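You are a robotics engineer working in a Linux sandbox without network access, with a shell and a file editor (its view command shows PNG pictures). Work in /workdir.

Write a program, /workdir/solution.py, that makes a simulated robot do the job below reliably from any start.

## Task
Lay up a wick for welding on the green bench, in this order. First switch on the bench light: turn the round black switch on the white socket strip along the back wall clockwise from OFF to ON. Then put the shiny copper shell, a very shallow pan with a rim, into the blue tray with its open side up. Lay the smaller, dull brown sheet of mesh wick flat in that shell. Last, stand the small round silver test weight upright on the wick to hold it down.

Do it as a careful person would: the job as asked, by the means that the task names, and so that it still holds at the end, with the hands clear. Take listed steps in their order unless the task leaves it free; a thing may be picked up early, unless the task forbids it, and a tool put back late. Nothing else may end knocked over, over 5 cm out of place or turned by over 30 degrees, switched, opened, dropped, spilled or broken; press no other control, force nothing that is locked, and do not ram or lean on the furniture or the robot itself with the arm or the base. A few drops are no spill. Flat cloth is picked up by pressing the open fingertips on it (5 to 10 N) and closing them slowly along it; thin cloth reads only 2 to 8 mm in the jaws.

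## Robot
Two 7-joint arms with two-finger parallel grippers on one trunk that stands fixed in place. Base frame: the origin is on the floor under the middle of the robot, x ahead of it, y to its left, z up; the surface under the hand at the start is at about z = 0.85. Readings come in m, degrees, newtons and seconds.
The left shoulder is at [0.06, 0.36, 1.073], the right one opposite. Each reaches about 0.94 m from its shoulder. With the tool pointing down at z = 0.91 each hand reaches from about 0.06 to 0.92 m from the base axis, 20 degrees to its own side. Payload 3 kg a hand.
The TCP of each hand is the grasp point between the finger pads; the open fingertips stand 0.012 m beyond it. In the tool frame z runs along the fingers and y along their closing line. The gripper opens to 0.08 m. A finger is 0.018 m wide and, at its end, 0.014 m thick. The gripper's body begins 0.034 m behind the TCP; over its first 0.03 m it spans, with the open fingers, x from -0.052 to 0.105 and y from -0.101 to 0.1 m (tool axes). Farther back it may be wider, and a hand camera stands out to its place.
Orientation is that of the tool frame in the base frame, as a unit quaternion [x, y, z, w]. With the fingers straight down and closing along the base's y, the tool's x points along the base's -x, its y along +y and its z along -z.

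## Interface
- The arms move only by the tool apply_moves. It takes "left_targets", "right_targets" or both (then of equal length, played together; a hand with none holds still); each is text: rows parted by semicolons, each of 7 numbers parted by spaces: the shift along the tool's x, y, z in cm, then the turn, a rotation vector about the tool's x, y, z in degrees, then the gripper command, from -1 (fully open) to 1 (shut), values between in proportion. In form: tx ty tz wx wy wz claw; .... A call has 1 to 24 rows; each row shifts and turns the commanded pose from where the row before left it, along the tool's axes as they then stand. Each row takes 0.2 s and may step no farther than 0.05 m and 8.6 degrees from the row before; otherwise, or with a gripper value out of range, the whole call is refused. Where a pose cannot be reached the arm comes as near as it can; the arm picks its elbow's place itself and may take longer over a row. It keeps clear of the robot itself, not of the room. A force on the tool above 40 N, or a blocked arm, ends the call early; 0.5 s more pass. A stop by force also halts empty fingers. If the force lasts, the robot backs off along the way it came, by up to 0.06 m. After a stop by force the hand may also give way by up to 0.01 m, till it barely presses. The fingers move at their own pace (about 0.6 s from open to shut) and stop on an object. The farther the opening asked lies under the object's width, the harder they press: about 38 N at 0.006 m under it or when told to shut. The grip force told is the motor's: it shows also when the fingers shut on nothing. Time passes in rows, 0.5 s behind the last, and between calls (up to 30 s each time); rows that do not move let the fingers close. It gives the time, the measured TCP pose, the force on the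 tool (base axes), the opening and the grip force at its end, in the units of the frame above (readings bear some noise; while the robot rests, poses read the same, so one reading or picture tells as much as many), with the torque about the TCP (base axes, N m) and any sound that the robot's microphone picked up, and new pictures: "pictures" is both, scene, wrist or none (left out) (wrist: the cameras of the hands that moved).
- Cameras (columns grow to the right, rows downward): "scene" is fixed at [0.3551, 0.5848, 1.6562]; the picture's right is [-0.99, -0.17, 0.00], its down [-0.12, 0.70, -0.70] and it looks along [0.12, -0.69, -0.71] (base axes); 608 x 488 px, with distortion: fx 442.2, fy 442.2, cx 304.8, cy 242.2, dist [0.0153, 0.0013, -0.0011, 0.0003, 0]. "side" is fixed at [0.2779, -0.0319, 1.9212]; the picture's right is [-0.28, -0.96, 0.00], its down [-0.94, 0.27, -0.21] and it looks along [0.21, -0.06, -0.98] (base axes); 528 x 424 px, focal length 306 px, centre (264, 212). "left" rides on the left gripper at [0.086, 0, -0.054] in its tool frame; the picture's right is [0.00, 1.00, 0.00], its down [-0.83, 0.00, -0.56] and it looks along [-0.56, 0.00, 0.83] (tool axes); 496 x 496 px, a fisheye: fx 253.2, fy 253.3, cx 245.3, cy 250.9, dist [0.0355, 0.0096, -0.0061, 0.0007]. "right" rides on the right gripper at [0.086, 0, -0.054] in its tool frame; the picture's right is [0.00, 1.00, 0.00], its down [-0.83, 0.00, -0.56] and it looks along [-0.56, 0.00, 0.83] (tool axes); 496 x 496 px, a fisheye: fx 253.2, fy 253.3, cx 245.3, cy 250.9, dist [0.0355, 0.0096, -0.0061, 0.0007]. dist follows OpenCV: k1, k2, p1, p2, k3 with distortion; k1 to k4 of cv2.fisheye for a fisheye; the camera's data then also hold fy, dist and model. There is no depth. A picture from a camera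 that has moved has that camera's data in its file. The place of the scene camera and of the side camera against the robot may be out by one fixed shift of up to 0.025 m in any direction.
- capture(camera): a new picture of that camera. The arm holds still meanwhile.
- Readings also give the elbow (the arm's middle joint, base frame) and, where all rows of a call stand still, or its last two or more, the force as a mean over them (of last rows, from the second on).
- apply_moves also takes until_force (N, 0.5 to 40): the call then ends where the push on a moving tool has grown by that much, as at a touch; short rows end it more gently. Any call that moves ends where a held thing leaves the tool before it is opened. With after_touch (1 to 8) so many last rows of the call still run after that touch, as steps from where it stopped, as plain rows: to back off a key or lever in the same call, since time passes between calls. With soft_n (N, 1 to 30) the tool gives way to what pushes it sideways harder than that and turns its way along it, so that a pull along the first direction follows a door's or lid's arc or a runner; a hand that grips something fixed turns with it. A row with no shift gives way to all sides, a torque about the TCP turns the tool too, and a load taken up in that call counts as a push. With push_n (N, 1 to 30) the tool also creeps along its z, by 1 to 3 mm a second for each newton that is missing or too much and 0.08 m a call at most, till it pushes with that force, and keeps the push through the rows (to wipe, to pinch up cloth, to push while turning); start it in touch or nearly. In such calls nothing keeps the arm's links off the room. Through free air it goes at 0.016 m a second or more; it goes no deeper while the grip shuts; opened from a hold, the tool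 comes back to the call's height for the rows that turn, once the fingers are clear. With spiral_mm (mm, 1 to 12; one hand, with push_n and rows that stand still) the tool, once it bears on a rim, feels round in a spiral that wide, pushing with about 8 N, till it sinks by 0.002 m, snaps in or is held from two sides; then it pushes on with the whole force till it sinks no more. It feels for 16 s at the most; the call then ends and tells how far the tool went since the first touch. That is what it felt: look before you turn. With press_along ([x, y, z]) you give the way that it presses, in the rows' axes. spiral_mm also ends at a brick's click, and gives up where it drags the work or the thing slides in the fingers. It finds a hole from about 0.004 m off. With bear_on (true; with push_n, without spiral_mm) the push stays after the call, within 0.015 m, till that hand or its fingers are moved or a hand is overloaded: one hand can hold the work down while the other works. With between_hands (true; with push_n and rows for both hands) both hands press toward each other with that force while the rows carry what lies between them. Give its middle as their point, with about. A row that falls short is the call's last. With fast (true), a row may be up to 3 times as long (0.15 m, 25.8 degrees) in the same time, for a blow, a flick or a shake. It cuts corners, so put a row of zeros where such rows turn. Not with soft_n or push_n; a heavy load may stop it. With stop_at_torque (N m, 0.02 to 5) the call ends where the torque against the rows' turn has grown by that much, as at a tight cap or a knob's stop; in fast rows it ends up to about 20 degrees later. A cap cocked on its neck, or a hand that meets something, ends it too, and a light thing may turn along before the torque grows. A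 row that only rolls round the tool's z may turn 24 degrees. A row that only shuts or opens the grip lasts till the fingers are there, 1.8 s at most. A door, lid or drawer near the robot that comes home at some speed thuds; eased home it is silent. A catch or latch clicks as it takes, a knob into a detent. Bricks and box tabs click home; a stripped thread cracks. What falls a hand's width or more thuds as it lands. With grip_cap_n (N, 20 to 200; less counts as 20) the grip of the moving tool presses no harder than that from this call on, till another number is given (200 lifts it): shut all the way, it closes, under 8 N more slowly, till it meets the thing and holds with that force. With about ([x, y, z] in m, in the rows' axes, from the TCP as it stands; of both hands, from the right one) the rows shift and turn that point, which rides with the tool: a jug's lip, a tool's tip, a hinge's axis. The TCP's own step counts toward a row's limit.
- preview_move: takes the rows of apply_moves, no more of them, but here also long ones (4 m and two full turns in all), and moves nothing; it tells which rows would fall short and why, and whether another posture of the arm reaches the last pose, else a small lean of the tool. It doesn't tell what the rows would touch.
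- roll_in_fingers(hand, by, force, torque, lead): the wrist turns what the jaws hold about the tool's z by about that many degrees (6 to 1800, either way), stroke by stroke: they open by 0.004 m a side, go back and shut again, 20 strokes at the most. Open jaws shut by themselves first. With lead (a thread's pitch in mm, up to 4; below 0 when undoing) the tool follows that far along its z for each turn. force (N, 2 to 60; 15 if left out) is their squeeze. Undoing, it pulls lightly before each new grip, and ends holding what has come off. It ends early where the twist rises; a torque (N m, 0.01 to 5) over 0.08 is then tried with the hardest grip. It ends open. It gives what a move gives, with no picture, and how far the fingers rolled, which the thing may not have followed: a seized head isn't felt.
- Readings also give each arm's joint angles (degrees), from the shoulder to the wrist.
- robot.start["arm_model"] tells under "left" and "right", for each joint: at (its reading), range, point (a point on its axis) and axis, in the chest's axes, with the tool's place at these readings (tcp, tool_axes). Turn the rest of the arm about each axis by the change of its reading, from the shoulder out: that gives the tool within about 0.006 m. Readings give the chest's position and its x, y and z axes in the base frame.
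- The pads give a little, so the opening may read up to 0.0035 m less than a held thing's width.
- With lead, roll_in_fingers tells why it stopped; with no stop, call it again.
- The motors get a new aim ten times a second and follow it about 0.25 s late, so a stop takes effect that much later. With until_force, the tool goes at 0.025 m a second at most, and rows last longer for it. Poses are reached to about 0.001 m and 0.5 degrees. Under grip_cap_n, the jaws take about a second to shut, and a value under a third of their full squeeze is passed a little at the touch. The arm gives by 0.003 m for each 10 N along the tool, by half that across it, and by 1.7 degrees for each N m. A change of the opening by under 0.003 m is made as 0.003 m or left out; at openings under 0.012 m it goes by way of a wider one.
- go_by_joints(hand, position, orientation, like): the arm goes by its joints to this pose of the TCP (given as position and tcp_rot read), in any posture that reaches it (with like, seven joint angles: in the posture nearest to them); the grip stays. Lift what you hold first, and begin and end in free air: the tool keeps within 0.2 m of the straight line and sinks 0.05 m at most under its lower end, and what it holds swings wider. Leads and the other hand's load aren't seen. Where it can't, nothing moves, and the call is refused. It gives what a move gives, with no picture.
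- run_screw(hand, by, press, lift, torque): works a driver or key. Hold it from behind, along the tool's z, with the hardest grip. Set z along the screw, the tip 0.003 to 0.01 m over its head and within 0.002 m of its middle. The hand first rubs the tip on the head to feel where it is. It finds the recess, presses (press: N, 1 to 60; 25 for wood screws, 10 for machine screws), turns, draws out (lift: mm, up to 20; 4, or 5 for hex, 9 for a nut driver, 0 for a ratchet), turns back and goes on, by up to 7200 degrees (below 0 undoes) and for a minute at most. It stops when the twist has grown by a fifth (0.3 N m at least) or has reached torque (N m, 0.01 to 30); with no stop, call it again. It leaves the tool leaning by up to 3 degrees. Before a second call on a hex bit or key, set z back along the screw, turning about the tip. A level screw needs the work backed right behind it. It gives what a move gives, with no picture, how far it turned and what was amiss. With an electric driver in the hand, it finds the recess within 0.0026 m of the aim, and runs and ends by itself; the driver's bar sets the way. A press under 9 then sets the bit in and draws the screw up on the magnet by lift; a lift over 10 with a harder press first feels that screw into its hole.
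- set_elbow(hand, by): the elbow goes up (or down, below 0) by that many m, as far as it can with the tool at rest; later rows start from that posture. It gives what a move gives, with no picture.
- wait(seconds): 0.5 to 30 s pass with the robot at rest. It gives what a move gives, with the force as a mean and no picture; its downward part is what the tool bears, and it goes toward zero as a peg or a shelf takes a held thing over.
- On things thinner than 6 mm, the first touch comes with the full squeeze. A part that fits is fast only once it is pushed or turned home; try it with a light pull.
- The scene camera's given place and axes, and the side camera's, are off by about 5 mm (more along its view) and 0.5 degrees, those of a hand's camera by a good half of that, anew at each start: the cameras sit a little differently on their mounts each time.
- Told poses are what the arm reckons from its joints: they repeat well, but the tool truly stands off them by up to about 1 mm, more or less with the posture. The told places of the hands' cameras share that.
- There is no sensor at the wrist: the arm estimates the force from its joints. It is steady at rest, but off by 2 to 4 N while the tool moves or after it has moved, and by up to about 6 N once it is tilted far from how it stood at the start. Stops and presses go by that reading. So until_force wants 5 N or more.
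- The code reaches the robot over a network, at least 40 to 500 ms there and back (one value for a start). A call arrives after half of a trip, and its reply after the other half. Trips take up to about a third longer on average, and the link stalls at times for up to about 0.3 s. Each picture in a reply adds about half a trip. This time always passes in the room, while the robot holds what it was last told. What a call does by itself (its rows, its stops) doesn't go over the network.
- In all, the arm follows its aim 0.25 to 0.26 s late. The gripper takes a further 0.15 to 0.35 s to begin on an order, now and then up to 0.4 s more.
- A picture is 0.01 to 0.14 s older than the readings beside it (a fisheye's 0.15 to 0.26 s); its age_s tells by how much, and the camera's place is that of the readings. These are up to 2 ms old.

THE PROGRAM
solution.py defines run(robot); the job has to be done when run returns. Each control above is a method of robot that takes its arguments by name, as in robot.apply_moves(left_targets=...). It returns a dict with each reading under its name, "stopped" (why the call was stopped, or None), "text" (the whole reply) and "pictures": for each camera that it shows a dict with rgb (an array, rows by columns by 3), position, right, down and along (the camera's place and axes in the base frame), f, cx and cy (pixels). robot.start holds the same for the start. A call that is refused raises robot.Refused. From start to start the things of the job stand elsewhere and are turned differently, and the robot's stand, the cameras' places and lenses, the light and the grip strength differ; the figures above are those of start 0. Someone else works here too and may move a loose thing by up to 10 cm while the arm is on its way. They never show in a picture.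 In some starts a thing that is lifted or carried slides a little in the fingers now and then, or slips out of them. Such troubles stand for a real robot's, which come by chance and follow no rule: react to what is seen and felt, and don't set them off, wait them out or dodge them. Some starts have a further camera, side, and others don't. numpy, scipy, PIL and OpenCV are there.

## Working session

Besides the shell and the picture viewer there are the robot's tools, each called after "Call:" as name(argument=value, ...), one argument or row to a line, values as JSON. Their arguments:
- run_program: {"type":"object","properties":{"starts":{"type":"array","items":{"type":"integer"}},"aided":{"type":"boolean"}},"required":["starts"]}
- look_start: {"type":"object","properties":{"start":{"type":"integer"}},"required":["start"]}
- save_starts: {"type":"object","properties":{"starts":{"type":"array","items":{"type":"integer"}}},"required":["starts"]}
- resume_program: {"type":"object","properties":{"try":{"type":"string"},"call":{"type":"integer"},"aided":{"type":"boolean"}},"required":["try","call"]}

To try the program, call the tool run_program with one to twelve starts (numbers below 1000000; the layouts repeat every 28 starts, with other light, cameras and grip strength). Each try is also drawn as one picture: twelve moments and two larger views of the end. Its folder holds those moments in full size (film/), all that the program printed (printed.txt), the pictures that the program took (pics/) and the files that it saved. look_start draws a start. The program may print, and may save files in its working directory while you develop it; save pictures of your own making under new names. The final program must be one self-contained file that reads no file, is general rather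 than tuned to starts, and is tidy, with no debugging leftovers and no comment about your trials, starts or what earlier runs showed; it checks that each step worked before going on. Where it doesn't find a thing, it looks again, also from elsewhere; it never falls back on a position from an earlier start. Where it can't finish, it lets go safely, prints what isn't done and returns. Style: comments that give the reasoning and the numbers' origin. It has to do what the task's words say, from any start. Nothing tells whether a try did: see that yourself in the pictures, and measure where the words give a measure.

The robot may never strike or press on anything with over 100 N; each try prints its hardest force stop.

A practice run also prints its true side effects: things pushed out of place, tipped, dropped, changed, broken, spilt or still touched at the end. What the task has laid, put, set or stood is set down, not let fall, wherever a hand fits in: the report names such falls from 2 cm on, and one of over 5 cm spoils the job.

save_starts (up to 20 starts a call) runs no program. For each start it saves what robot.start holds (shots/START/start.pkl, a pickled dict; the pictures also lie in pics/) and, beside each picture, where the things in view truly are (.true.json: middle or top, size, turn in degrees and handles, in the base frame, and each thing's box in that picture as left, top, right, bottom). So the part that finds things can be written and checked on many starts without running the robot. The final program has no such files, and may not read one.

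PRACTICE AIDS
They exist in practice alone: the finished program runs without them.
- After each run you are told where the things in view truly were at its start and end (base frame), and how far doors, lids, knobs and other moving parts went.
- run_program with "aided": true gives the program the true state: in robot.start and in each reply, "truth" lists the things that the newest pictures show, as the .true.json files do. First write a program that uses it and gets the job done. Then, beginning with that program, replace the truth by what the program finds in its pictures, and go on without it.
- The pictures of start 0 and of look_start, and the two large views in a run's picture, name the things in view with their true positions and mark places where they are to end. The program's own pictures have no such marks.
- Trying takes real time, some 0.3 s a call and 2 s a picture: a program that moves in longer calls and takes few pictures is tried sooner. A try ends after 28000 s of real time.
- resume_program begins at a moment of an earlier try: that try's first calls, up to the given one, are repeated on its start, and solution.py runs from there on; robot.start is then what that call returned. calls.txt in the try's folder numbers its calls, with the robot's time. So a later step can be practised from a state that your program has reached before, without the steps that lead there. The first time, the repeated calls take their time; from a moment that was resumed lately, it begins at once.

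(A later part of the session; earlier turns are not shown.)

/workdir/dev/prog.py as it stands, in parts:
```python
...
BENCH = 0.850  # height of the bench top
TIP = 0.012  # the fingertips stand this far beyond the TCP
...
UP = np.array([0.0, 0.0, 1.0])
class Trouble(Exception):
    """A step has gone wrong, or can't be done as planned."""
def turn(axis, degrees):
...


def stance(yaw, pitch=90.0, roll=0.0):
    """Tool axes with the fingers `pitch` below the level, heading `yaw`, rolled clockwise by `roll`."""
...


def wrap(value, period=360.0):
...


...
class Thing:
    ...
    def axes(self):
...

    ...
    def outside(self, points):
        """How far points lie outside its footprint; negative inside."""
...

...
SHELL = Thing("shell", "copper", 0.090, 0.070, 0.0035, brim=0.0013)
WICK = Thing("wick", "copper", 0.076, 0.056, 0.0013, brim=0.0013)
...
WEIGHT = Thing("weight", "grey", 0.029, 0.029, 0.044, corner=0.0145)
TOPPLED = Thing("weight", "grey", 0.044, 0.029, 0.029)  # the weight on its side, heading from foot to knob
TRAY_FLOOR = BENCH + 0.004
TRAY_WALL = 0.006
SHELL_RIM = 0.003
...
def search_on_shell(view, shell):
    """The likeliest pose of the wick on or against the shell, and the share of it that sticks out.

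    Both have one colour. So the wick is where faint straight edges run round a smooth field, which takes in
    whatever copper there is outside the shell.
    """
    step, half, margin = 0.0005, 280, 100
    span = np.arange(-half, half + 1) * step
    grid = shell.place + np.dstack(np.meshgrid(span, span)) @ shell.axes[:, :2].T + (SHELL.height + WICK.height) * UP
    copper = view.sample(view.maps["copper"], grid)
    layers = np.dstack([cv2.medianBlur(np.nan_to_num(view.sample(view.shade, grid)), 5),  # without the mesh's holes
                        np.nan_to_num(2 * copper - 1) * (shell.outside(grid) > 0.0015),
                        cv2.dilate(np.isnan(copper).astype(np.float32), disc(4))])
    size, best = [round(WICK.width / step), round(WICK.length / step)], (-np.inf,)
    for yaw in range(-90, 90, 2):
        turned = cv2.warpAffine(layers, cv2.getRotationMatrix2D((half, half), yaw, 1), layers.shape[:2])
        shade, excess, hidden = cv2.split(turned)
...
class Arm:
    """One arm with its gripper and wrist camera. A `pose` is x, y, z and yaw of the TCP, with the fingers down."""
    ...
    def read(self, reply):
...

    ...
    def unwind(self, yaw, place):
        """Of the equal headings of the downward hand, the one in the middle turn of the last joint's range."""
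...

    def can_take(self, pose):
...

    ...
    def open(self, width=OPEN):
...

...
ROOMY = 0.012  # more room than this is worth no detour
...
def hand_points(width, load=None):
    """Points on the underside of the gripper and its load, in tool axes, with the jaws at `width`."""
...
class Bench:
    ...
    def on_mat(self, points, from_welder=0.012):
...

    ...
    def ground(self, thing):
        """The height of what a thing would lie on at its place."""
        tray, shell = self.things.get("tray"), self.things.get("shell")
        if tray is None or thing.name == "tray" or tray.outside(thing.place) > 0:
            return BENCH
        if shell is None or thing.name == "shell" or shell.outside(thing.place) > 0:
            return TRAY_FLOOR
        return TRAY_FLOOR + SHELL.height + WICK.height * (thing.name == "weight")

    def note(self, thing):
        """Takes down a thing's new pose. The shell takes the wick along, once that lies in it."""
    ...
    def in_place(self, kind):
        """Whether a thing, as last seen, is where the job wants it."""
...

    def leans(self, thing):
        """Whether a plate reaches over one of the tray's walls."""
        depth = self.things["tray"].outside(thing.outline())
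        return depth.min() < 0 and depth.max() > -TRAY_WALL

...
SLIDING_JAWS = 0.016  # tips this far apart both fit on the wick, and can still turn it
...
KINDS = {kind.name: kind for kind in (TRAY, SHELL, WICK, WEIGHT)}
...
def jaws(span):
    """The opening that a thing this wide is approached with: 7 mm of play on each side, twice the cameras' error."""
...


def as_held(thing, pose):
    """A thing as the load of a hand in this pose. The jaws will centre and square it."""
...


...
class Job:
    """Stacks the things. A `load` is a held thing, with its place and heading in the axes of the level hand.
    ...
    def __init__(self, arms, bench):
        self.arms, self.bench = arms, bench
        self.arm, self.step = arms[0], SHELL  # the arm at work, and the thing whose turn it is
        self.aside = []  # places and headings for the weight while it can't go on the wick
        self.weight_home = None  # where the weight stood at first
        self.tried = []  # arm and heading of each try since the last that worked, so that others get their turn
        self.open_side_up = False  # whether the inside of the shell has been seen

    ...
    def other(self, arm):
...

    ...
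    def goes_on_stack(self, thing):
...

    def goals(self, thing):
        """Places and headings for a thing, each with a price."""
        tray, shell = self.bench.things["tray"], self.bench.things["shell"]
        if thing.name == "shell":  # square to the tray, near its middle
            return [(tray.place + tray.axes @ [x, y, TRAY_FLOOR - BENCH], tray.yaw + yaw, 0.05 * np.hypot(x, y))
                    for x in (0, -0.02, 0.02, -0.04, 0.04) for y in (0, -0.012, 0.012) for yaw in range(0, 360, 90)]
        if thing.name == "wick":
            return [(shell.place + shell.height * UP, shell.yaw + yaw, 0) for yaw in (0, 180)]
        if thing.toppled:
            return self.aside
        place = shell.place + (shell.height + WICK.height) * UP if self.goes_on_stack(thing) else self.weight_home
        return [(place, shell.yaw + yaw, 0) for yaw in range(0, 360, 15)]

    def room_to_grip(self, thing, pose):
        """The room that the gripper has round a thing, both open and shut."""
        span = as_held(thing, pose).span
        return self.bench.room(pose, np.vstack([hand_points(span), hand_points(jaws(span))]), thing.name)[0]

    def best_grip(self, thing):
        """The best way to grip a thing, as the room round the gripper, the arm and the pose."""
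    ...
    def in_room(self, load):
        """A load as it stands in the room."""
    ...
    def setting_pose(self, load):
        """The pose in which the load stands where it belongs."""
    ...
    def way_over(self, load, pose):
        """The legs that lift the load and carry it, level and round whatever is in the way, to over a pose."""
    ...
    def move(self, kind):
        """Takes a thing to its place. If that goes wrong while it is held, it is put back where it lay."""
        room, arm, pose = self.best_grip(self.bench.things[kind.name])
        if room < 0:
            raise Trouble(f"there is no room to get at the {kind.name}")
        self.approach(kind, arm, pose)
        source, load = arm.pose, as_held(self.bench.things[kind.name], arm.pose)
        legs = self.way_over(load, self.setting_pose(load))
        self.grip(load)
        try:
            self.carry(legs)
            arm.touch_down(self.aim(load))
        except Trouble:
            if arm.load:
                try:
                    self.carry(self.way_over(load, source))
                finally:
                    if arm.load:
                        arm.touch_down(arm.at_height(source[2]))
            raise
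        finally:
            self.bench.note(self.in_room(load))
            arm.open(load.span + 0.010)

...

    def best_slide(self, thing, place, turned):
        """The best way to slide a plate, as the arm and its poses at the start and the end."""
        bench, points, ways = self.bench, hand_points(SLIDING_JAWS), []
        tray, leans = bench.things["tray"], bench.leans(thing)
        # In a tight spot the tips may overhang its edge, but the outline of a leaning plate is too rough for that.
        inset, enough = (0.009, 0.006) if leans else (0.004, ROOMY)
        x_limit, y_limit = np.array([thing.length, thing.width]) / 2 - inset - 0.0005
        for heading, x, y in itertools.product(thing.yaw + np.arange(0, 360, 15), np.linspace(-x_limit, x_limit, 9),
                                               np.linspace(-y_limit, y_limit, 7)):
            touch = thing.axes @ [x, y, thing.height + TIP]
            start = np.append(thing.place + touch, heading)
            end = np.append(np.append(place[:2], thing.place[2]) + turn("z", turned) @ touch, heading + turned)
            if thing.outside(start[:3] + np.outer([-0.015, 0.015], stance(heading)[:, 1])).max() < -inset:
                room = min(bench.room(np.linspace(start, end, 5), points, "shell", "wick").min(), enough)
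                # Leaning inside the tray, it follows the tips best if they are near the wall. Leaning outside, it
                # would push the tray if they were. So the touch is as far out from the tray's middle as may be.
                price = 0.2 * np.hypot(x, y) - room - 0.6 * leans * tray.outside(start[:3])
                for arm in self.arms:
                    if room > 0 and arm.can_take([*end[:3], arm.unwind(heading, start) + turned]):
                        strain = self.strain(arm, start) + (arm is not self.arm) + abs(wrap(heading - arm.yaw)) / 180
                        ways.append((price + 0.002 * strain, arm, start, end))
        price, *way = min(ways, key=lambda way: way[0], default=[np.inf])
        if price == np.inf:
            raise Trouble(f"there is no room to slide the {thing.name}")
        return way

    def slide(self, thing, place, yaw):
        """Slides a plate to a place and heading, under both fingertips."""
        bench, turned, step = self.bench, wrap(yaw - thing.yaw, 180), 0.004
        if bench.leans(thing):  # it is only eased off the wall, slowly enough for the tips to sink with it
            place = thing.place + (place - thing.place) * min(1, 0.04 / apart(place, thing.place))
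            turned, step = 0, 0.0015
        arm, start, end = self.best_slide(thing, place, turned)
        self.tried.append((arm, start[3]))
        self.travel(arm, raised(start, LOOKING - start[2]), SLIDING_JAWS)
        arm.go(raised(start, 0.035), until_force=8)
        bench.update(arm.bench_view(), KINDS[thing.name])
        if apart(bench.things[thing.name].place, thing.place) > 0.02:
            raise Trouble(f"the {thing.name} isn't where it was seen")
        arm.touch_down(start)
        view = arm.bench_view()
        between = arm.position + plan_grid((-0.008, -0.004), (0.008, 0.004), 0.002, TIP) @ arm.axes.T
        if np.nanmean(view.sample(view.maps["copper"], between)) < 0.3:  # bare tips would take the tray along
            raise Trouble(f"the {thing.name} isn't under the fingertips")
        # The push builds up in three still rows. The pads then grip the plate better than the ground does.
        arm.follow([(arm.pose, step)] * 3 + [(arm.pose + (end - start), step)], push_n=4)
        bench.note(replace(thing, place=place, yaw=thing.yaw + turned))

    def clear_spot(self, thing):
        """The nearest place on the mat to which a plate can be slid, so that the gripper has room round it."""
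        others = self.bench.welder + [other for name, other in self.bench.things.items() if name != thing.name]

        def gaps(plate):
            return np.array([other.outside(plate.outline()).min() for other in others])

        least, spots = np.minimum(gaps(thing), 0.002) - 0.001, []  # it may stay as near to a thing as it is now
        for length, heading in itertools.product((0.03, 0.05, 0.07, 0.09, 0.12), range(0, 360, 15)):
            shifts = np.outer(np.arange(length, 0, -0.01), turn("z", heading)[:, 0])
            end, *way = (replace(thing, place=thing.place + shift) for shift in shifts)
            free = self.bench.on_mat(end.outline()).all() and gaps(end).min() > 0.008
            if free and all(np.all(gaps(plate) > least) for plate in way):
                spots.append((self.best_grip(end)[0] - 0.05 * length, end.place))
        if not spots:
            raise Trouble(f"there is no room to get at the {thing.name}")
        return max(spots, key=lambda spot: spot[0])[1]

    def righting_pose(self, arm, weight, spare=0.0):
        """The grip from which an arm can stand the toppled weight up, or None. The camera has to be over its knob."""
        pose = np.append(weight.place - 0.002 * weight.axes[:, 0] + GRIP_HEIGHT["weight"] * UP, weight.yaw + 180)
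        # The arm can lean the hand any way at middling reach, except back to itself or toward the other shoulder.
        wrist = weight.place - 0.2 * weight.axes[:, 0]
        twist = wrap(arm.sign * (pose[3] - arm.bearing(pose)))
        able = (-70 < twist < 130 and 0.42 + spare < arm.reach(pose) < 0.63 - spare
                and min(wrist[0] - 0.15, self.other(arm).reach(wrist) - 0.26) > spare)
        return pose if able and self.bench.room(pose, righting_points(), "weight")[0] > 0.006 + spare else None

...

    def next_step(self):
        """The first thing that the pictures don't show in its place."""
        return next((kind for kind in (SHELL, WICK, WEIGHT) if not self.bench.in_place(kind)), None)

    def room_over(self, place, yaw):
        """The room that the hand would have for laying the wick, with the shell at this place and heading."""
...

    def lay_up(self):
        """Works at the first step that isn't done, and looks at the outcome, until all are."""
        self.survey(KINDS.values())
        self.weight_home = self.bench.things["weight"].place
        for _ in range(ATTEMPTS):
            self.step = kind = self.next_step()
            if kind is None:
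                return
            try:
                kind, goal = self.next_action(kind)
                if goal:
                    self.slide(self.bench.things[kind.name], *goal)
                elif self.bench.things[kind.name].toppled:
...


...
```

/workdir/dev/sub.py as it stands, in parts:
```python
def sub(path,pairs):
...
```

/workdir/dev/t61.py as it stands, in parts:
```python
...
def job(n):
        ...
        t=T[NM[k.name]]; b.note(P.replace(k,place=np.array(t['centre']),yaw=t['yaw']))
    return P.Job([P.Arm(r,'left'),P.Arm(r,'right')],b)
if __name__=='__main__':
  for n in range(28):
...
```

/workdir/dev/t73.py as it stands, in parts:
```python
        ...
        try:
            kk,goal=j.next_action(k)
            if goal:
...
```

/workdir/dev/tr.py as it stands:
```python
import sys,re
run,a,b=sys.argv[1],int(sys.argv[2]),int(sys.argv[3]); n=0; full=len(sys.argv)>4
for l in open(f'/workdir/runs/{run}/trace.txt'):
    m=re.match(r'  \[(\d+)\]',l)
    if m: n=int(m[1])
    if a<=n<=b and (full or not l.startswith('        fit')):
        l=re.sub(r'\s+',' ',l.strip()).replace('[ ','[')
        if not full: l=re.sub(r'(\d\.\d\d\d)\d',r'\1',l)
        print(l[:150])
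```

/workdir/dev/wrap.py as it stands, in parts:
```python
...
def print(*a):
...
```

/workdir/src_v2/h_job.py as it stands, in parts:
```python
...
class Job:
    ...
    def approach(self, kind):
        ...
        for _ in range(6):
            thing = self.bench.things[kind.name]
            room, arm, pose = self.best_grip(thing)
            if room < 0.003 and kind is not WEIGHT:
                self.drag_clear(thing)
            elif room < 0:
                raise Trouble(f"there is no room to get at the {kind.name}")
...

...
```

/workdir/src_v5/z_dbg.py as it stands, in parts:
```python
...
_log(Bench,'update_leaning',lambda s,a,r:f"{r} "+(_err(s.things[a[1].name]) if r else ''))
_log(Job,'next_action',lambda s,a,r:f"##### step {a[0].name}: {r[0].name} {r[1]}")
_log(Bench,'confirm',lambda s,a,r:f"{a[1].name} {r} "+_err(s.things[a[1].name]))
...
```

```bash
cd /workdir; python dev/tr.py 033_start2859 136 200 | cut -c1-135 | sed 's/q\[[^]]*\]//; s/stopped in row/S/' | grep -v "w0.079\|w0.080\|go_by" | head -90
```

```text
[136] 237 apply r [0.471 -0.015 0.901] F[-1 0 0] w0.066 
>> With the wick: dropped
[137] 238 apply r [0.471 -0.015 0.921] F[0 -1 0] w0.066 
[138] 239 apply r [0.471 -0.015 0.934] F[-1 0 0] w0.066 
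confirm tray True err [-0.1 -0.2] z0.0 y-0.2 tilt0
confirm shell True err [0. -0.3] z0.0 y-0.2 tilt0
find wick 0.66
update_on_shell True [-71.5 28. 0. ] err [1.3 -2. ] z0.0 y2.8 tilt29
update_leaning True err [1.7 -0.5] z0.0 y-1.0 tilt29
next_action ##### step wick: shell (array([0.555, 0.062, 0.85 ]), np.float64(10.81143674085016))
[141] 246 apply r [0.483 0.061 0.934] F[-1 -1 0] w0.026 
[142] 247 apply r [0.484 0.062 0.904] F[-1 0 0] w0.015 
[143] 248 apply r [0.484 0.062 0.904] F[-1 0 0] w0.015 
find shell 0.68 [0.484 0.062 0.854 ] 101.5 err [0.3 0.5] z0.0 y-0.5 tilt0
[144] 252 apply r [0.484 0.061 0.869] F[0 0 1] w0.015  S 17 (right hand): the force on the tool 
[145] 253 apply r [0.484 0.061 0.869] F[0 0 1] w0.016 
[146] 258 apply r [0.556 0.062 0.869] F[-1 0 2] w0.015 
[147] 260 apply r [0.556 0.062 0.889] F[-2 -1 0] w0.015 
[148] 261 apply r [0.556 0.062 0.934] F[0 0 0] w0.015 
[149] 263 apply r [0.556 0.061 1.100] F[0 -1 0] w0.015 
confirm tray True err [-0.3 -0.4] z0.0 y0.1 tilt0
find shell 0.98 [0.551 0.058 0.854 ] 164.1 err [-0.1 -0.4] z0.0 y0.1 tilt0
confirm tray True err [-0.2 -0.4] z0.0 y-0.3 tilt0
confirm shell True err [-0.1 -0.6] z0.0 y0.0 tilt0
find wick 0.84 [0.472 -0.011 0.854 ] 11.5 err [1.6 -2. ] z0.0 y0.5 tilt27
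next_action ##### step wick: wick (array([0.453, 0.042, 0.85 ]), np.float64(10.68540454843492))
[159] 280 apply r [0.472 -0.010 0.935 ] F[-1 1 1] w0.031 
[160] 282 apply r [0.473 -0.010 0.902] F[0 0 1] w0.015 
[161] 283 apply r [0.473 -0.010 0.902] F[0 0 1] w0.015 
find wick 0.70
[162] 285 apply r [0.472 -0.010 0.885 ] F[-1 0 0] w0.015  S 7 (right hand): the force on the tool
[163] 288 apply r [0.472 -0.011 0.867] F[0 1 2] w0.015  S 13 (right hand): the force on the tool 
[164] 289 apply r [0.472 -0.011 0.867] F[0 1 1] w0.015 
[165] 294 apply r [0.462 0.018 0.867] F[0 -3 5] w0.015 
[166] 296 apply r [0.459 0.027 0.867] F[-2 -2 3] w0.015 
[167] 298 apply r [0.459 0.027 0.887] F[-1 0 0] w0.015 
[168] 299 apply r [0.458 0.027 0.934] F[-1 0 0] w0.015 
confirm tray True err [-0.5 0.9] z0.0 y0.1 tilt0
confirm shell True err [-0.2 -0.4] z0.0 y-0.4 tilt0
find wick 1.00 [0.450 0.042 0.854 ] 22.1 err [-0.6 -0. ] z0.0 y0.1 tilt0
next_action ##### step wick: wick (array([0.457, 0.028, 0.85 ]), np.float64(14.09714220971604))
[171] 304 apply r [0.450 0.042 0.935] F[-1 0 2] w0.055 
[172] 306 apply r [0.449 0.042 0.902] F[-1 0 1] w0.015 
[173] 307 apply r [0.450 0.042 0.902] F[0 0 0] w0.015 
find wick 0.83 [0.450 0.041 0.854 ] 22.7 err [-0.3 -0.8] z0.0 y0.7 tilt0
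[174] 311 apply r [0.450 0.041 0.868 ] F[-1 1 2] w0.015  S 16 (right hand): the force on the tool
[175] 312 apply r [0.450 0.041 0.868 ] F[-1 1 1] w0.015 
[176] 314 apply r [0.457 0.028 0.867] F[-1 0 3] w0.015 
[177] 316 apply r [0.457 0.027 0.887] F[-1 0 -1] w0.015 
[178] 317 apply r [0.456 0.027 0.933] F[0 1 -1] w0.015 
confirm tray True err [-0.3 1. ] z0.0 y0.1 tilt0
confirm shell True err [0. -0.3] z0.0 y-0.4 tilt0
find wick 1.00 [0.456 0.031 0.854 ] 16.4 err [0.2 0.4] z0.0 y-0.6 tilt0
next_action ##### step wick: shell (array([0.488, 0.036, 0.854 ]), np.float64(14.09102181767235))
[181] 321 apply r [0.553 0.053 0.935] F[-1 1 1] w0.049 
[182] 323 apply r [0.552 0.052 0.904] F[0 0 0] w0.015 
[183] 324 apply r [0.552 0.052 0.904] F[0 0 0] w0.015 
find shell 0.80 [0.553 0.053 0.854 ] 166.4 err [0.3 0.3] z0.0 y-0.6 tilt0
[184] 328 apply r [0.553 0.052 0.869] F[-1 0 2] w0.015  S 17 (right hand): the force on the tool c
[185] 329 apply r [0.553 0.052 0.869] F[-2 0 2] w0.015 
[186] 334 apply r [0.488 0.036 0.869] F[2 1 6] w0.015 
[187] 336 apply r [0.488 0.035 0.888] F[0 -1 0] w0.015 
[188] 337 apply r [0.487 0.036 0.934] F[-1 0 -1] w0.015 
confirm tray False err [25.7 9. ] z0.0 y-2.9 tilt0
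find tray 0.64 [0.481 0.032 0.85 ] 16.3 err [-0.6 0.7] z0.0 y-0.7 tilt0
find shell 0.80 [0.500 0.039 0.854 ] 6.1 err [-0.2 -0.1] z0.0 y-0.9 tilt0
confirm tray True err [-0.4 0.4] z0.0 y-0.7 tilt0
confirm shell True err [-1. -0.6] z0.0 y-0.6 tilt0
find wick 0.79 [0.420 0.015 0.854 ] 6.5 err [0.7 0.4] z0.0 y-0.5 tilt0
next_action ##### step wick: shell (array([0.531, 0.047, 0.85 ]), np.float64(16.31413480156055))
[193] 344 apply r [0.5 0.039 0.933] F[-2 0 0] w0.052 
[194] 346 apply r [0.500 0.039 0.905 ] F[-1 -1 1] w0.016 
[195] 346 apply r [0.500 0.039 0.904] F[-1 -1 1] w0.016 
find shell 0.65
[196] 351 apply r [0.500 0.039 0.87 ] F[-1 -1 1] w0.016  S 18 (right hand): the force on the tool
[197] 352 apply r [0.500 0.039 0.87 ] F[-1 -1 1] w0.016 
[198] 355 apply r [0.531 0.047 0.869] F[-2 1 5] w0.016 
[199] 357 apply r [0.531 0.047 0.888] F[-1 0 0] w0.016 
[200] 358 apply r [0.531 0.047 0.934] F[0 0 -1] w0.016 
```

```bash
cd /workdir; python dev/tr.py 033_start2859 203 232 | cut -c1-135 | sed 's/q\[[^]]*\]//; s/stopped in row/S/' | grep -v "w0.079\|w0.080\|go_by" | head -40; cat dev/t48.py
```

```text
confirm tray True err [-0.1 0.6] z0.0 y-0.6 tilt0
confirm shell True err [0.3 0.8] z0.0 y-0.2 tilt0
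find wick 0.99 [0.420 0.015 0.854 ] 6.4 err [0.4 0.3] z0.0 y-0.6 tilt0
next_action ##### step wick: wick (array([0.432, 0.018, 0.85 ]), np.float64(16.35950855475902))
[208] 370 apply r [0.398 0.013 0.934] F[0 0 2] w0.031 
[209] 372 apply r [0.398 0.012 0.902] F[-2 0 1] w0.015 
[210] 373 apply r [0.398 0.012 0.902] F[-2 0 1] w0.015 
find wick 0.52
[211] 378 apply r [0.399 0.012 0.867] F[-2 -1 1] w0.015  S 17 (right hand): the force on the tool 
[212] 378 apply r [0.399 0.012 0.867] F[-2 -1 2] w0.015 
>> With the wick: the wick isn't under the fingertips
[213] 380 apply r [0.399 0.012 0.887] F[0 -1 0] w0.015 
[214] 381 apply r [0.398 0.013 0.934] F[0 0 0] w0.015 
confirm tray True err [0.5 0.5] z0.0 y-0.6 tilt0
confirm shell True err [1. 0.5] z0.0 y-0.5 tilt0
find wick 0.99 [0.420 0.015 0.854 ] 6.5 err [0.8 0.3] z0.0 y-0.5 tilt0
next_action ##### step wick: wick (array([0.432, 0.017, 0.85 ]), np.float64(16.3568262750166))
[217] 385 apply r [0.400 0.012 0.935 ] F[-1 0 0] w0.049 
[218] 387 apply r [0.399 0.012 0.901] F[-1 0 1] w0.015 
[219] 388 apply r [0.399 0.012 0.901] F[-1 0 1] w0.015 
find wick 0.51
[220] 392 apply r [0.399 0.013 0.867] F[-1 -1 0] w0.015  S 17 (right hand): the force on the tool 
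[221] 393 apply r [0.399 0.013 0.867] F[-1 -1 0] w0.015 
>> With the wick: the wick isn't under the fingertips
[222] 395 apply r [0.399 0.013 0.887] F[0 0 -1] w0.015 
[223] 396 apply r [0.399 0.012 0.935] F[-1 2 -1] w0.015 
confirm tray True err [0.6 0.1] z0.0 y-0.6 tilt0
confirm shell True err [0.9 0.2] z0.0 y-0.2 tilt0
find wick 0.99 [0.420 0.015 0.854 ] 6.2 err [0.9 0.2] z0.0 y-0.8 tilt0
next_action ##### step wick: wick (array([0.432, 0.017, 0.85 ]), np.float64(16.41222462697816))
[226] 401 apply r [0.399 0.012 0.934] F[0 0 0] w0.044 
[227] 403 apply r [0.399 0.012 0.903 ] F[-1 -1 0] w0.015 
[228] 404 apply r [0.399 0.012 0.903] F[-1 -1 0] w0.015 
find wick 0.49
[229] 408 apply r [0.400 0.013 0.867] F[0 0 1] w0.015  S 17 (right hand): the force on the tool ch
[230] 408 apply r [0.400 0.013 0.867] F[0 0 1] w0.015 
>> With the wick: the wick isn't under the fingertips
[231] 410 apply r [0.400 0.013 0.887] F[-1 0 -1] w0.015 
[232] 411 apply r [0.399 0.013 0.934] F[-1 0 0] w0.015 
from off import *
ims=[]
for spec in sys.argv[1:]:
    run,idx=spec.split(':'); idx=[int(i) for i in idx.split(',')]
    for e,a,v in views('../runs/'+run,idx):
        im=np.uint8(v.rgb).copy(); cv2.putText(im,f"{run} {e['i']}",(3,14),0,0.5,(255,255,0),1); ims.append(im)
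        b=a.position+P.plan_grid((-0.008,-0.004),(0.008,0.004),0.002,P.TIP)@a.axes.T
        if a.width<0.02: print(run,e['i'],np.nanmean(v.sample(v.maps['copper'],b)),np.nanmean(v.sample(v.red,b)),v.sample(v.rgb,b).mean((0,1)),np.nanmean(v.sample(v.maps['blue'],b)))
mont(ims,4,'m.png',float(0.9))
```

```bash
cd /workdir/dev; python t48.py 033_start2859:175,212,215,221
```

```text
033_start2859 175 1.0 0.40426394 [185.8997 120.0409  76.2852] 0.0
033_start2859 212 0.119386554 -1.1542718 [ 9.7765 34.9637 59.6151] 0.8955037
033_start2859 221 0.125 -1.1186004 [11.5746 37.1001 62.4869] 0.8875258
```

View /workdir/dev/m.png

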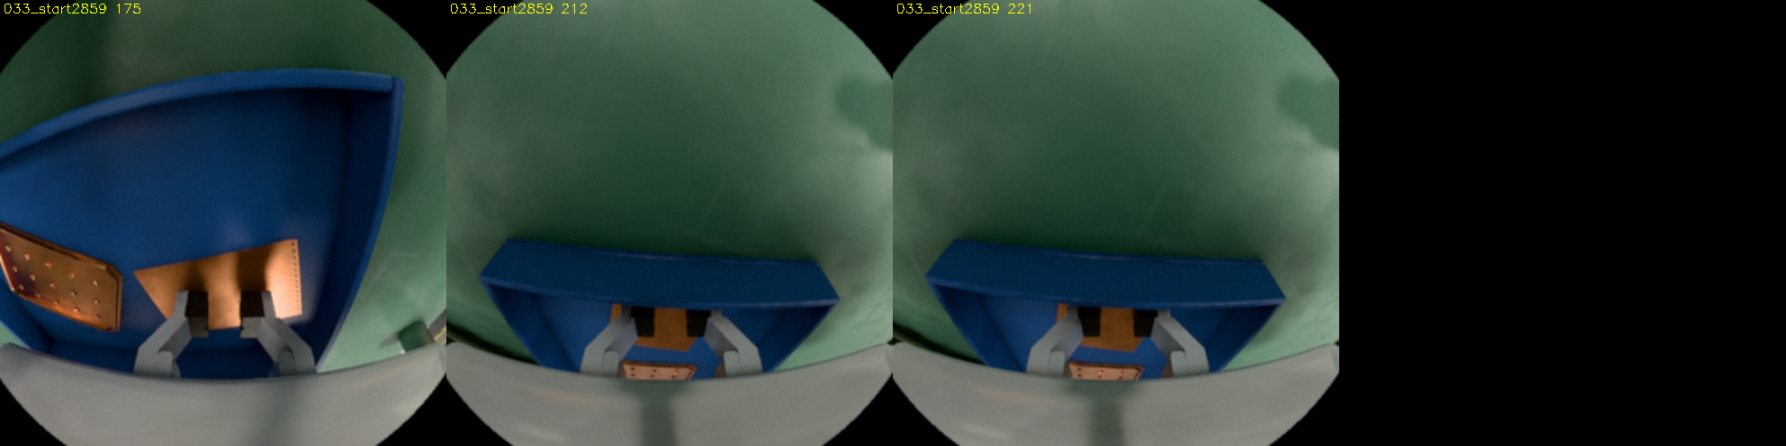

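```bash
cd /workdir; cat > /tmp/e.py <<'E'
import sys; sys.path.insert(0,'dev')
from sub import sub
s=open('src/h_job.py').read()
def repl(a,b,new):
    global s
    i=s.index(a); j=s.index(b,i); s=s[:i]+new+s[j:]
repl('    def goals(self','    def room_to_grip','''    def goals(self, thing):
        """Places and headings for a thing, each with a price."""
        tray, shell, home = self.bench.things["tray"], self.bench.things["shell"], self.homes[thing.name]
        if thing.name == "shell":  # square to the tray, near its middle
            return [(tray.place + tray.axes @ [x, y, TRAY_FLOOR - BENCH], tray.yaw + yaw, 0.05 * np.hypot(x, y))
                    for x in (0, -0.02, 0.02, -0.04, 0.04) for y in (0, -0.012, 0.012) for yaw in range(0, 360, 90)]
        if thing.toppled:
            return self.aside
        turns, top = ((0, 180), shell.height) if thing.name == "wick" else (range(0, 360, 15), STACK)
        if self.goes_on_stack(thing):
            return [(shell.place + top * UP, shell.yaw + turned, 0) for turned in turns]
        return [(home.place, home.yaw + turned, 0) for turned in turns]

''')
repl('    def best_slide(self','        self.tried.append((arm, start[3]))','''    def best_slide(self, thing, place, turned):
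        """The best way to slide a plate, as the arm and its poses at the start and the end."""
        bench, tray, leans, ways = self.bench, self.bench.things["tray"], self.bench.leans(thing), []
        sight = np.linspace([0.008, 0, TIP], [0.086, 0, -0.054], 20)  # the camera has to see between the tips
        points = np.vstack([hand_points(SLIDING_JAWS), sight])
        # In a tight spot the tips may overhang its edge, but the outline of a leaning plate is too rough for that.
        inset, enough = (0.009, 0.006) if leans else (0.004, ROOMY)
        x_limit, y_limit = np.array([thing.length, thing.width]) / 2 - inset - 0.0005
        for heading, x, y in itertools.product(thing.yaw + np.arange(0, 360, 15), np.linspace(-x_limit, x_limit, 9),
                                               np.linspace(-y_limit, y_limit, 7)):
            touch = thing.axes @ [x, y, thing.height + TIP]
            start = np.append(thing.place + touch, heading)
            end = np.append(np.append(place[:2], thing.place[2]) + turn("z", turned) @ touch, heading + turned)
            if thing.outside(start[:3] + np.outer([-0.015, 0.015], stance(heading)[:, 1])).max() < -inset:
                room = min(bench.room(np.linspace(start, end, 5), points, "shell", "wick").min(), enough)
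                # Leaning inside the tray, it follows the tips best if they are near the wall. Leaning outside, it
                # would push the tray if they were. So the touch is as far out from the tray's middle as may be.
                price = 0.2 * np.hypot(x, y) - room - 0.6 * leans * tray.outside(start[:3])
                for arm in self.arms:
                    if room > 0 and arm.can_take([*end[:3], arm.unwind(heading, start) + turned]):
                        strain = self.strain(arm, start) + (arm is not self.arm) + abs(wrap(heading - arm.yaw)) / 180
                        ways.append((price + 0.002 * strain, arm, start, end))
        price, *way = min(ways, key=lambda way: way[0], default=[np.inf])
        if price == np.inf:
            raise Trouble(f"there is no room to slide the {thing.name}")
        return way

    def slide(self, thing, place, yaw):
        """Slides a plate to a place and heading, under both fingertips."""
        bench, turned = self.bench, wrap(yaw - thing.yaw, 180)
        step = 0.0015 if bench.leans(thing) else 0.004  # off a wall, slowly enough for the tips to sink with it
        arm, start, end = self.best_slide(thing, place, turned)
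''')
repl('    def clear_spot(self','    def righting_pose','''    def slide_goal(self, thing, merit):
        """Where a plate is best slid to without pushing anything, as the merit of that and the place and heading."""
        bench, inside, goals = self.bench, self.bench.in_tray(thing), []
        least = np.minimum(bench.gaps(thing, inside), 0.002) - 0.001  # it may stay as near to a thing as it is now
        turns = range(-90, 91, 30) if inside and not bench.leans(thing) else [0]
        for length, heading, turned in itertools.product(np.arange(0.01, 0.14, 0.02), range(0, 360, 15), turns):
            shift = length * turn("z", heading)[:, 0]
            way = (replace(thing, place=thing.place + share * shift, yaw=thing.yaw + share * turned)
                   for share in np.linspace(1, 0.1, 10))
            end = next(way)
            free = bench.on_mat(end.outline()).all() and bench.gaps(end, inside).min() > 0.007
            if free and all(np.all(bench.gaps(plate, inside) > least) for plate in way):
                worth = merit(end)
                goals.append((0.05 * length + abs(turned) / 30000 - worth, worth, (end.place, end.yaw)))
        return min(goals, key=lambda goal: goal[0], default=(0, -np.inf, None))[1:]

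''')
repl('    def next_step(self','    def lay_up','''    def room_over(self, shell):
        """The room that the hand has for laying the wick in a shell."""
        poses = [[*shell.place + (shell.height + TIP) * UP, shell.yaw + turned] for turned in (0, 180)]
        return min(self.bench.room(poses, hand_points(jaws(WICK.width)), "shell", "wick").max(), ROOMY)

    def next_step(self):
        """The first thing that the pictures don't show in its place, or that leaves no room for the next."""
        bench = self.bench
        step = next((kind for kind in (SHELL, WICK, WEIGHT) if not bench.in_place(kind)), None)
        cramped = step is WICK and not bench.plates_overlap() and self.room_over(bench.things["shell"]) < 0.004
        return SHELL if cramped else step

    def next_action(self):
        """What brings the step nearer: a thing to be moved, with the place and heading if it is to be slid."""
        bench = self.bench
        _, shell, wick, weight = (bench.things[name] for name in KINDS)
        if self.step is WEIGHT or bench.in_tray(weight):  # what is in the tray too early has to go back first
            return WEIGHT, None
        if self.step is WICK and bench.plates_overlap():
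            return WICK, (shell.place, shell.yaw)
        kind = WICK if bench.in_tray(wick) and not bench.plates_overlap() else self.step
        thing = bench.things[kind.name]
        inside = bench.in_tray(thing)
        if bench.leans(thing):  # it lags behind the tips by up to 2 cm as it comes off the wall
            merit, goal = self.slide_goal(thing, lambda plate: min(bench.gaps(plate, inside).min(), 0.02))
        elif kind is SHELL and inside:
            merit, goal = self.slide_goal(thing, self.room_over)
        elif self.best_grip(thing)[0] < 0.003:
            merit, goal = self.slide_goal(thing, lambda plate: self.best_grip(plate)[0])
        else:
            return kind, None
        if kind is WICK and inside and merit < 0.006:  # the shell has to give way
            kind, (merit, goal) = SHELL, self.slide_goal(shell, lambda plate: wick.outside(plate.outline()).min())
        if goal is None:
            raise Trouble(f"there is no room to get at the {thing.name}")
        return kind, goal

''')
open('src/h_job.py','w').write(s)
sub('src/h_job.py',[('''        self.aside = []  # places and headings for the weight while it can't go on the wick
        self.weight_home = None  # where the weight stood at first
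''','''        self.aside = []  # places and headings at which the toppled weight can be stood up
        self.homes = {}  # where each thing was taken from the mat, in case it has to go back there
'''),
('''        self.weight_home = self.bench.things["weight"].place
''','''        self.homes = dict(self.bench.things)
'''),
('kind, goal = self.next_action(kind)','kind, goal = self.next_action()'),
('''        source, load = arm.pose, as_held(self.bench.things[kind.name], arm.pose)
''','''        thing = self.bench.things[kind.name]
        if not (self.bench.in_tray(thing) or thing.toppled):
            self.homes[kind.name] = thing
        source, load = arm.pose, as_held(thing, arm.pose)
''')])
sub('src/d_things.py',[('''TRAY_FLOOR = BENCH + 0.004
''','''STACK = SHELL.height + WICK.height
TRAY_FLOOR = BENCH + 0.004
'''),('@ shell.axes[:, :2].T + (SHELL.height + WICK.height) * UP','@ shell.axes[:, :2].T + STACK * UP')])
sub('src/g_bench.py',[('''        return TRAY_FLOOR + SHELL.height + WICK.height * (thing.name == "weight")
''','''        return TRAY_FLOOR + (STACK if thing.name == "weight" else SHELL.height)
'''),
('''    def leans(self, thing):
''','''    def in_tray(self, thing):
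        return self.things["tray"].outside(thing.place) < -TRAY_WALL / 2

    def plates_overlap(self):
        """Whether the wick lies on the shell, by more than could be an error of the pictures."""
        return self.things["shell"].outside(self.things["wick"].outline()).min() < -0.008

    def gaps(self, plate, inside):
        """How far a plate is from the inside or the outside of the tray's wall, and from each other thing."""
        outline = plate.outline()
        others = self.welder + [thing for name, thing in self.things.items() if name not in (plate.name, "tray")]
        depth = self.things["tray"].outside(outline)
        to_wall = -TRAY_WALL - depth.max() if inside else depth.min()
        return np.array([to_wall, *(other.outside(outline).min() for other in others)])

    def leans(self, thing):
''')])
sub('src/z_dbg.py',[('step {a[0].name}','step {s.step.name}')])
sub('dev/t61.py',[("    return P.Job([P.Arm(r,'left'),P.Arm(r,'right')],b)","    j=P.Job([P.Arm(r,'left'),P.Arm(r,'right')],b); j.homes=dict(b.things); return j")])
sub('dev/t73.py',[('j.next_action(k)','j.next_action()')])
E
python /tmp/e.py; sh dev/build.sh "src/z_dbg.py dev/x_lean2.py"; awk 'length>120' dev/prog.py; cd dev; python t73.py
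```

```text
10 ['7 [ 30. -20.] 1.4s', '3 [ 30. -20.] 1.3s', '0 [ 20. -31.] 1.0s', 'there is no room to get at the shell']
11 ['28 [0. 0.] 2.7s', '24 [0. 0.] 2.7s', '20 [0. 0.] 2.6s', '16 [0. 0.] 2.6s']
21 ['13 [10. -0.] 1.9s', '17 [ 10. -10.] 1.7s', '13 [ 10. -10.] 1.7s', '15 [ 20. -10.] 1.6s']
12 ['19 [0. 0.] 1.9s', '19 [0. 0.] 1.8s', '19 [0. 0.] 1.8s', '19 [0. 0.] 1.6s']
5 ['10 [-8.  8.] 1.4s', 'grip', 'grip', 'grip']
8 ['24 [0. 0.] 1.7s', 'grip', 'grip', 'grip']
```

```bash
cd /workdir/dev; cat > t78.py <<'E'
from t61 import *
import sys,collections
def sim(n,seed,verbose=False):
    rng=np.random.default_rng(seed*100+n); j=job(n)
    if j is None: return None
    b=j.bench; tr=b.things['tray']
    def put(name,place,yaw): b.things[name]=P.replace(b.things[name],place=np.array([*place[:2],0]),yaw=yaw); b.things[name]=P.replace(b.things[name],place=np.array([*place[:2],b.ground(b.things[name])]))
    mode=seed%3
    if mode==0: put('shell',tr.place+tr.axes@[rng.uniform(-.13,.13),rng.uniform(-.1,.1),0],rng.uniform(0,180))
    else:
        put('shell',tr.place+tr.axes@[rng.uniform(-.04,.04),rng.uniform(-.012,.012),0],tr.yaw+90*rng.integers(2))
        put('wick',tr.place+tr.axes@[rng.uniform(-.12,.12),rng.uniform(-.09,.09),0],rng.uniform(0,180))
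    for t in('shell','wick'):
        if not b.on_mat(b.things[t].outline(),0.003).all() and (t=='shell' or mode): return None
    log=[]
    for it in range(14):
        j.step=j.next_step()
        if j.step is P.WEIGHT or j.step is None: return log
        try:
            k,goal=j.next_action(); t=b.things[k.name]
            if goal:
                turned=P.wrap(goal[1]-t.yaw,180); j.best_slide(t,goal[0],turned)
                put(k.name,goal[0]+[*rng.normal(0,.002,2),0],t.yaw+turned*rng.uniform(.7,1)); log.append('s'+k.name[0])
            else:
                room,arm,pose=j.best_grip(t)
                if room<0: raise P.Trouble('no room to grip')
                j.arm=arm; arm.position=pose[:3]; arm.axes=P.stance(pose[3])
                if not b.in_tray(t): j.homes[k.name]=t
                load=P.as_held(t,arm.pose); p=j.setting_pose(load); j.way_over(load,p)
                arm.position=p[:3]; arm.axes=P.stance(p[3]); t=j.in_room(load); put(k.name,t.place,t.yaw); log.append('m'+k.name[0]+('' if j.step is k else '!'))
        except P.Trouble as e:
            log.append(str(e)); 
            if verbose: print(e)
            break
        if verbose: print(log[-1],[(((b.things[x].place-tr.place)@tr.axes*1000).round()[:2],round(P.wrap(b.things[x].yaw-tr.yaw,180))) for x in('shell','wick')])
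    return log+['FAIL',[(((b.things[x].place-tr.place)@tr.axes*1000).round()[:2].tolist(),round(P.wrap(b.things[x].yaw-tr.yaw,180))) for x in('shell','wick')]]
if __name__=='__main__':
  if len(sys.argv)>3: sim(int(sys.argv[1]),int(sys.argv[2]),True); sys.exit()
  c=collections.Counter()
  for seed in range(int(sys.argv[1]),int(sys.argv[2])):
    for n in range(28):
        r_=sim(n,seed)
        if r_ is None: continue
        c['FAIL' if 'FAIL' in r_ else len(r_)]+=1
        if 'FAIL' in r_ or len(r_)>6: print(n,seed,r_,flush=True)
  print(c)
E
(timeout 560 python t78.py 0 3 > /tmp/a.txt &  timeout 560 python t78.py 3 6 > /tmp/b.txt; wait); cat /tmp/a.txt /tmp/b.txt | cut -c1-230
```

```text
5 2 ['ss', 'sw', 'there is no room to set the wick down', 'FAIL', [([55.0, 10.0], -73), ([-46.0, -10.0], -48)]]
6 2 ['ss', 'ss', 'ss', 'ss', 'ss', 'ss', 'ss', 'ss', 'ss', 'ss', 'sw', 'mw!', 'ss', 'mw', 'FAIL', [([48.0, -3.0], 0), ([48.0, -3.0], 0)]]
22 2 ['ss', 'there is no room to slide the wick', 'FAIL', [([-58.0, 1.0], -78), ([88.0, 71.0], -69)]]
Counter({2: 36, 3: 11, 5: 8, 1: 6, 4: 4, 6: 4, 'FAIL': 3})
16 4 ['ss', 'ss', 'ss', 'ss', 'ss', 'ss', 'ss', 'ss', 'ss', 'ss', 'ss', 'ss', 'sw', 'mw!', 'FAIL', [([-50.0, 33.0], 0), ([102.0, 145.0], -48)]]
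3 5 ['ss', 'ss', 'ss', 'ss', 'ss', 'ss', 'ss', 'ss', 'ss', 'ss', 'ss', 'ss', 'ss', 'ss', 'FAIL', [([44.0, -32.0], 0), ([3.0, 72.0], 16)]]
4 5 ['ss', 'ss', 'ss', 'ss', 'ss', 'ss', 'ss', 'ss', 'ss', 'ss', 'ss', 'ss', 'ss', 'ss', 'FAIL', [([-40.0, -10.0], -29), ([52.0, 73.0], 57)]]
21 5 ['ss', 'ss', 'ss', 'ss', 'ss', 'ss', 'ss', 'ss', 'ss', 'ss', 'ss', 'sw', 'mw!', 'ss', 'FAIL', [([26.0, 11.0], 73), ([-11.0, 168.0], 36)]]
Counter({2: 31, 3: 20, 1: 8, 5: 8, 'FAIL': 4, 6: 2, 4: 1})
```

```bash
cd /workdir/dev; for a in "3 5" "4 5" "6 2" "5 2" "22 2"; do echo == $a; python t78.py $a v | sed 's/array//g' | head -6; done
```

```text
== 3 5
ss [(([  9., -29.]), 0), (([ 3., 72.]), 16)]
ss [(([ 14., -33.]), 0), (([ 3., 72.]), 16)]
ss [(([ 45., -33.]), 0), (([ 3., 72.]), 16)]
ss [(([ 39., -32.]), 0), (([ 3., 72.]), 16)]
ss [(([ 48., -30.]), 0), (([ 3., 72.]), 16)]
ss [(([ 39., -30.]), 0), (([ 3., 72.]), 16)]
== 4 5
ss [(([-31., -14.]), -28), (([52., 73.]), 57)]
ss [(([-40., -10.]), -28), (([52., 73.]), 57)]
ss [(([-30., -12.]), -28), (([52., 73.]), 57)]
ss [(([-40., -11.]), -28), (([52., 73.]), 57)]
ss [(([-27., -18.]), -28), (([52., 73.]), 57)]
ss [(([-36., -11.]), -28), (([52., 73.]), 57)]
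== 6 2
ss [(([ 33., -35.]), 0), (([-43.,  70.]), 17)]
ss [(([ 44., -32.]), 0), (([-43.,  70.]), 17)]
ss [(([ 34., -30.]), 0), (([-43.,  70.]), 17)]
ss [(([ 48., -32.]), 0), (([-43.,  70.]), 17)]
ss [(([ 39., -33.]), 0), (([-43.,  70.]), 17)]
ss [(([ 49., -31.]), 0), (([-43.,  70.]), 17)]
== 5 2
ss [(([55., 10.]), -73), (([-74., -15.]), -48)]
sw [(([55., 10.]), -73), (([-46., -10.]), -48)]
there is no room to set the wick down
== 22 2
ss [(([-58.,   1.]), -78), (([88., 71.]), -69)]
there is no room to slide the wick
```

```bash
cd /workdir/dev; cat > t79.py <<'E'
from t61 import *
j=job(3); b=j.bench; tr=b.things['tray']
b.note(P.replace(b.things['shell'],place=tr.place+tr.axes@[.044,-.032,0],yaw=tr.yaw))
b.note(P.replace(b.things['wick'],place=tr.place+tr.axes@[.003,.072,0],yaw=tr.yaw+16))
w=b.things['wick']; print(b.in_tray(w),b.leans(w),b.gaps(w,True))
e=P.replace(w,place=tr.place+tr.axes@[-.04,.02,0]); print(b.gaps(e,True))
print(j.slide_goal(w,lambda p:min(b.gaps(p,True).min(),.02)))
j.step=j.next_step(); print(j.step.name,j.next_action())
E
python t79.py
```

```text
True True [-0.0354  0.0279  0.0963  0.0054  0.2556  0.3081  0.4009  0.0374  0.2145]
[0.0166 0.0661 0.1488 0.0422 0.3097 0.3564 0.4461 0.0006 0.2255]
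(-inf, None)
shell (Thing(name='shell', colour='copper', length=0.09, width=0.07, height=0.0035, brim=0.0013, corner=0.0, place=None, yaw=0.0), (array([0.4657, 0.076 , 0.854 ]), np.float64(-169.0)))
```

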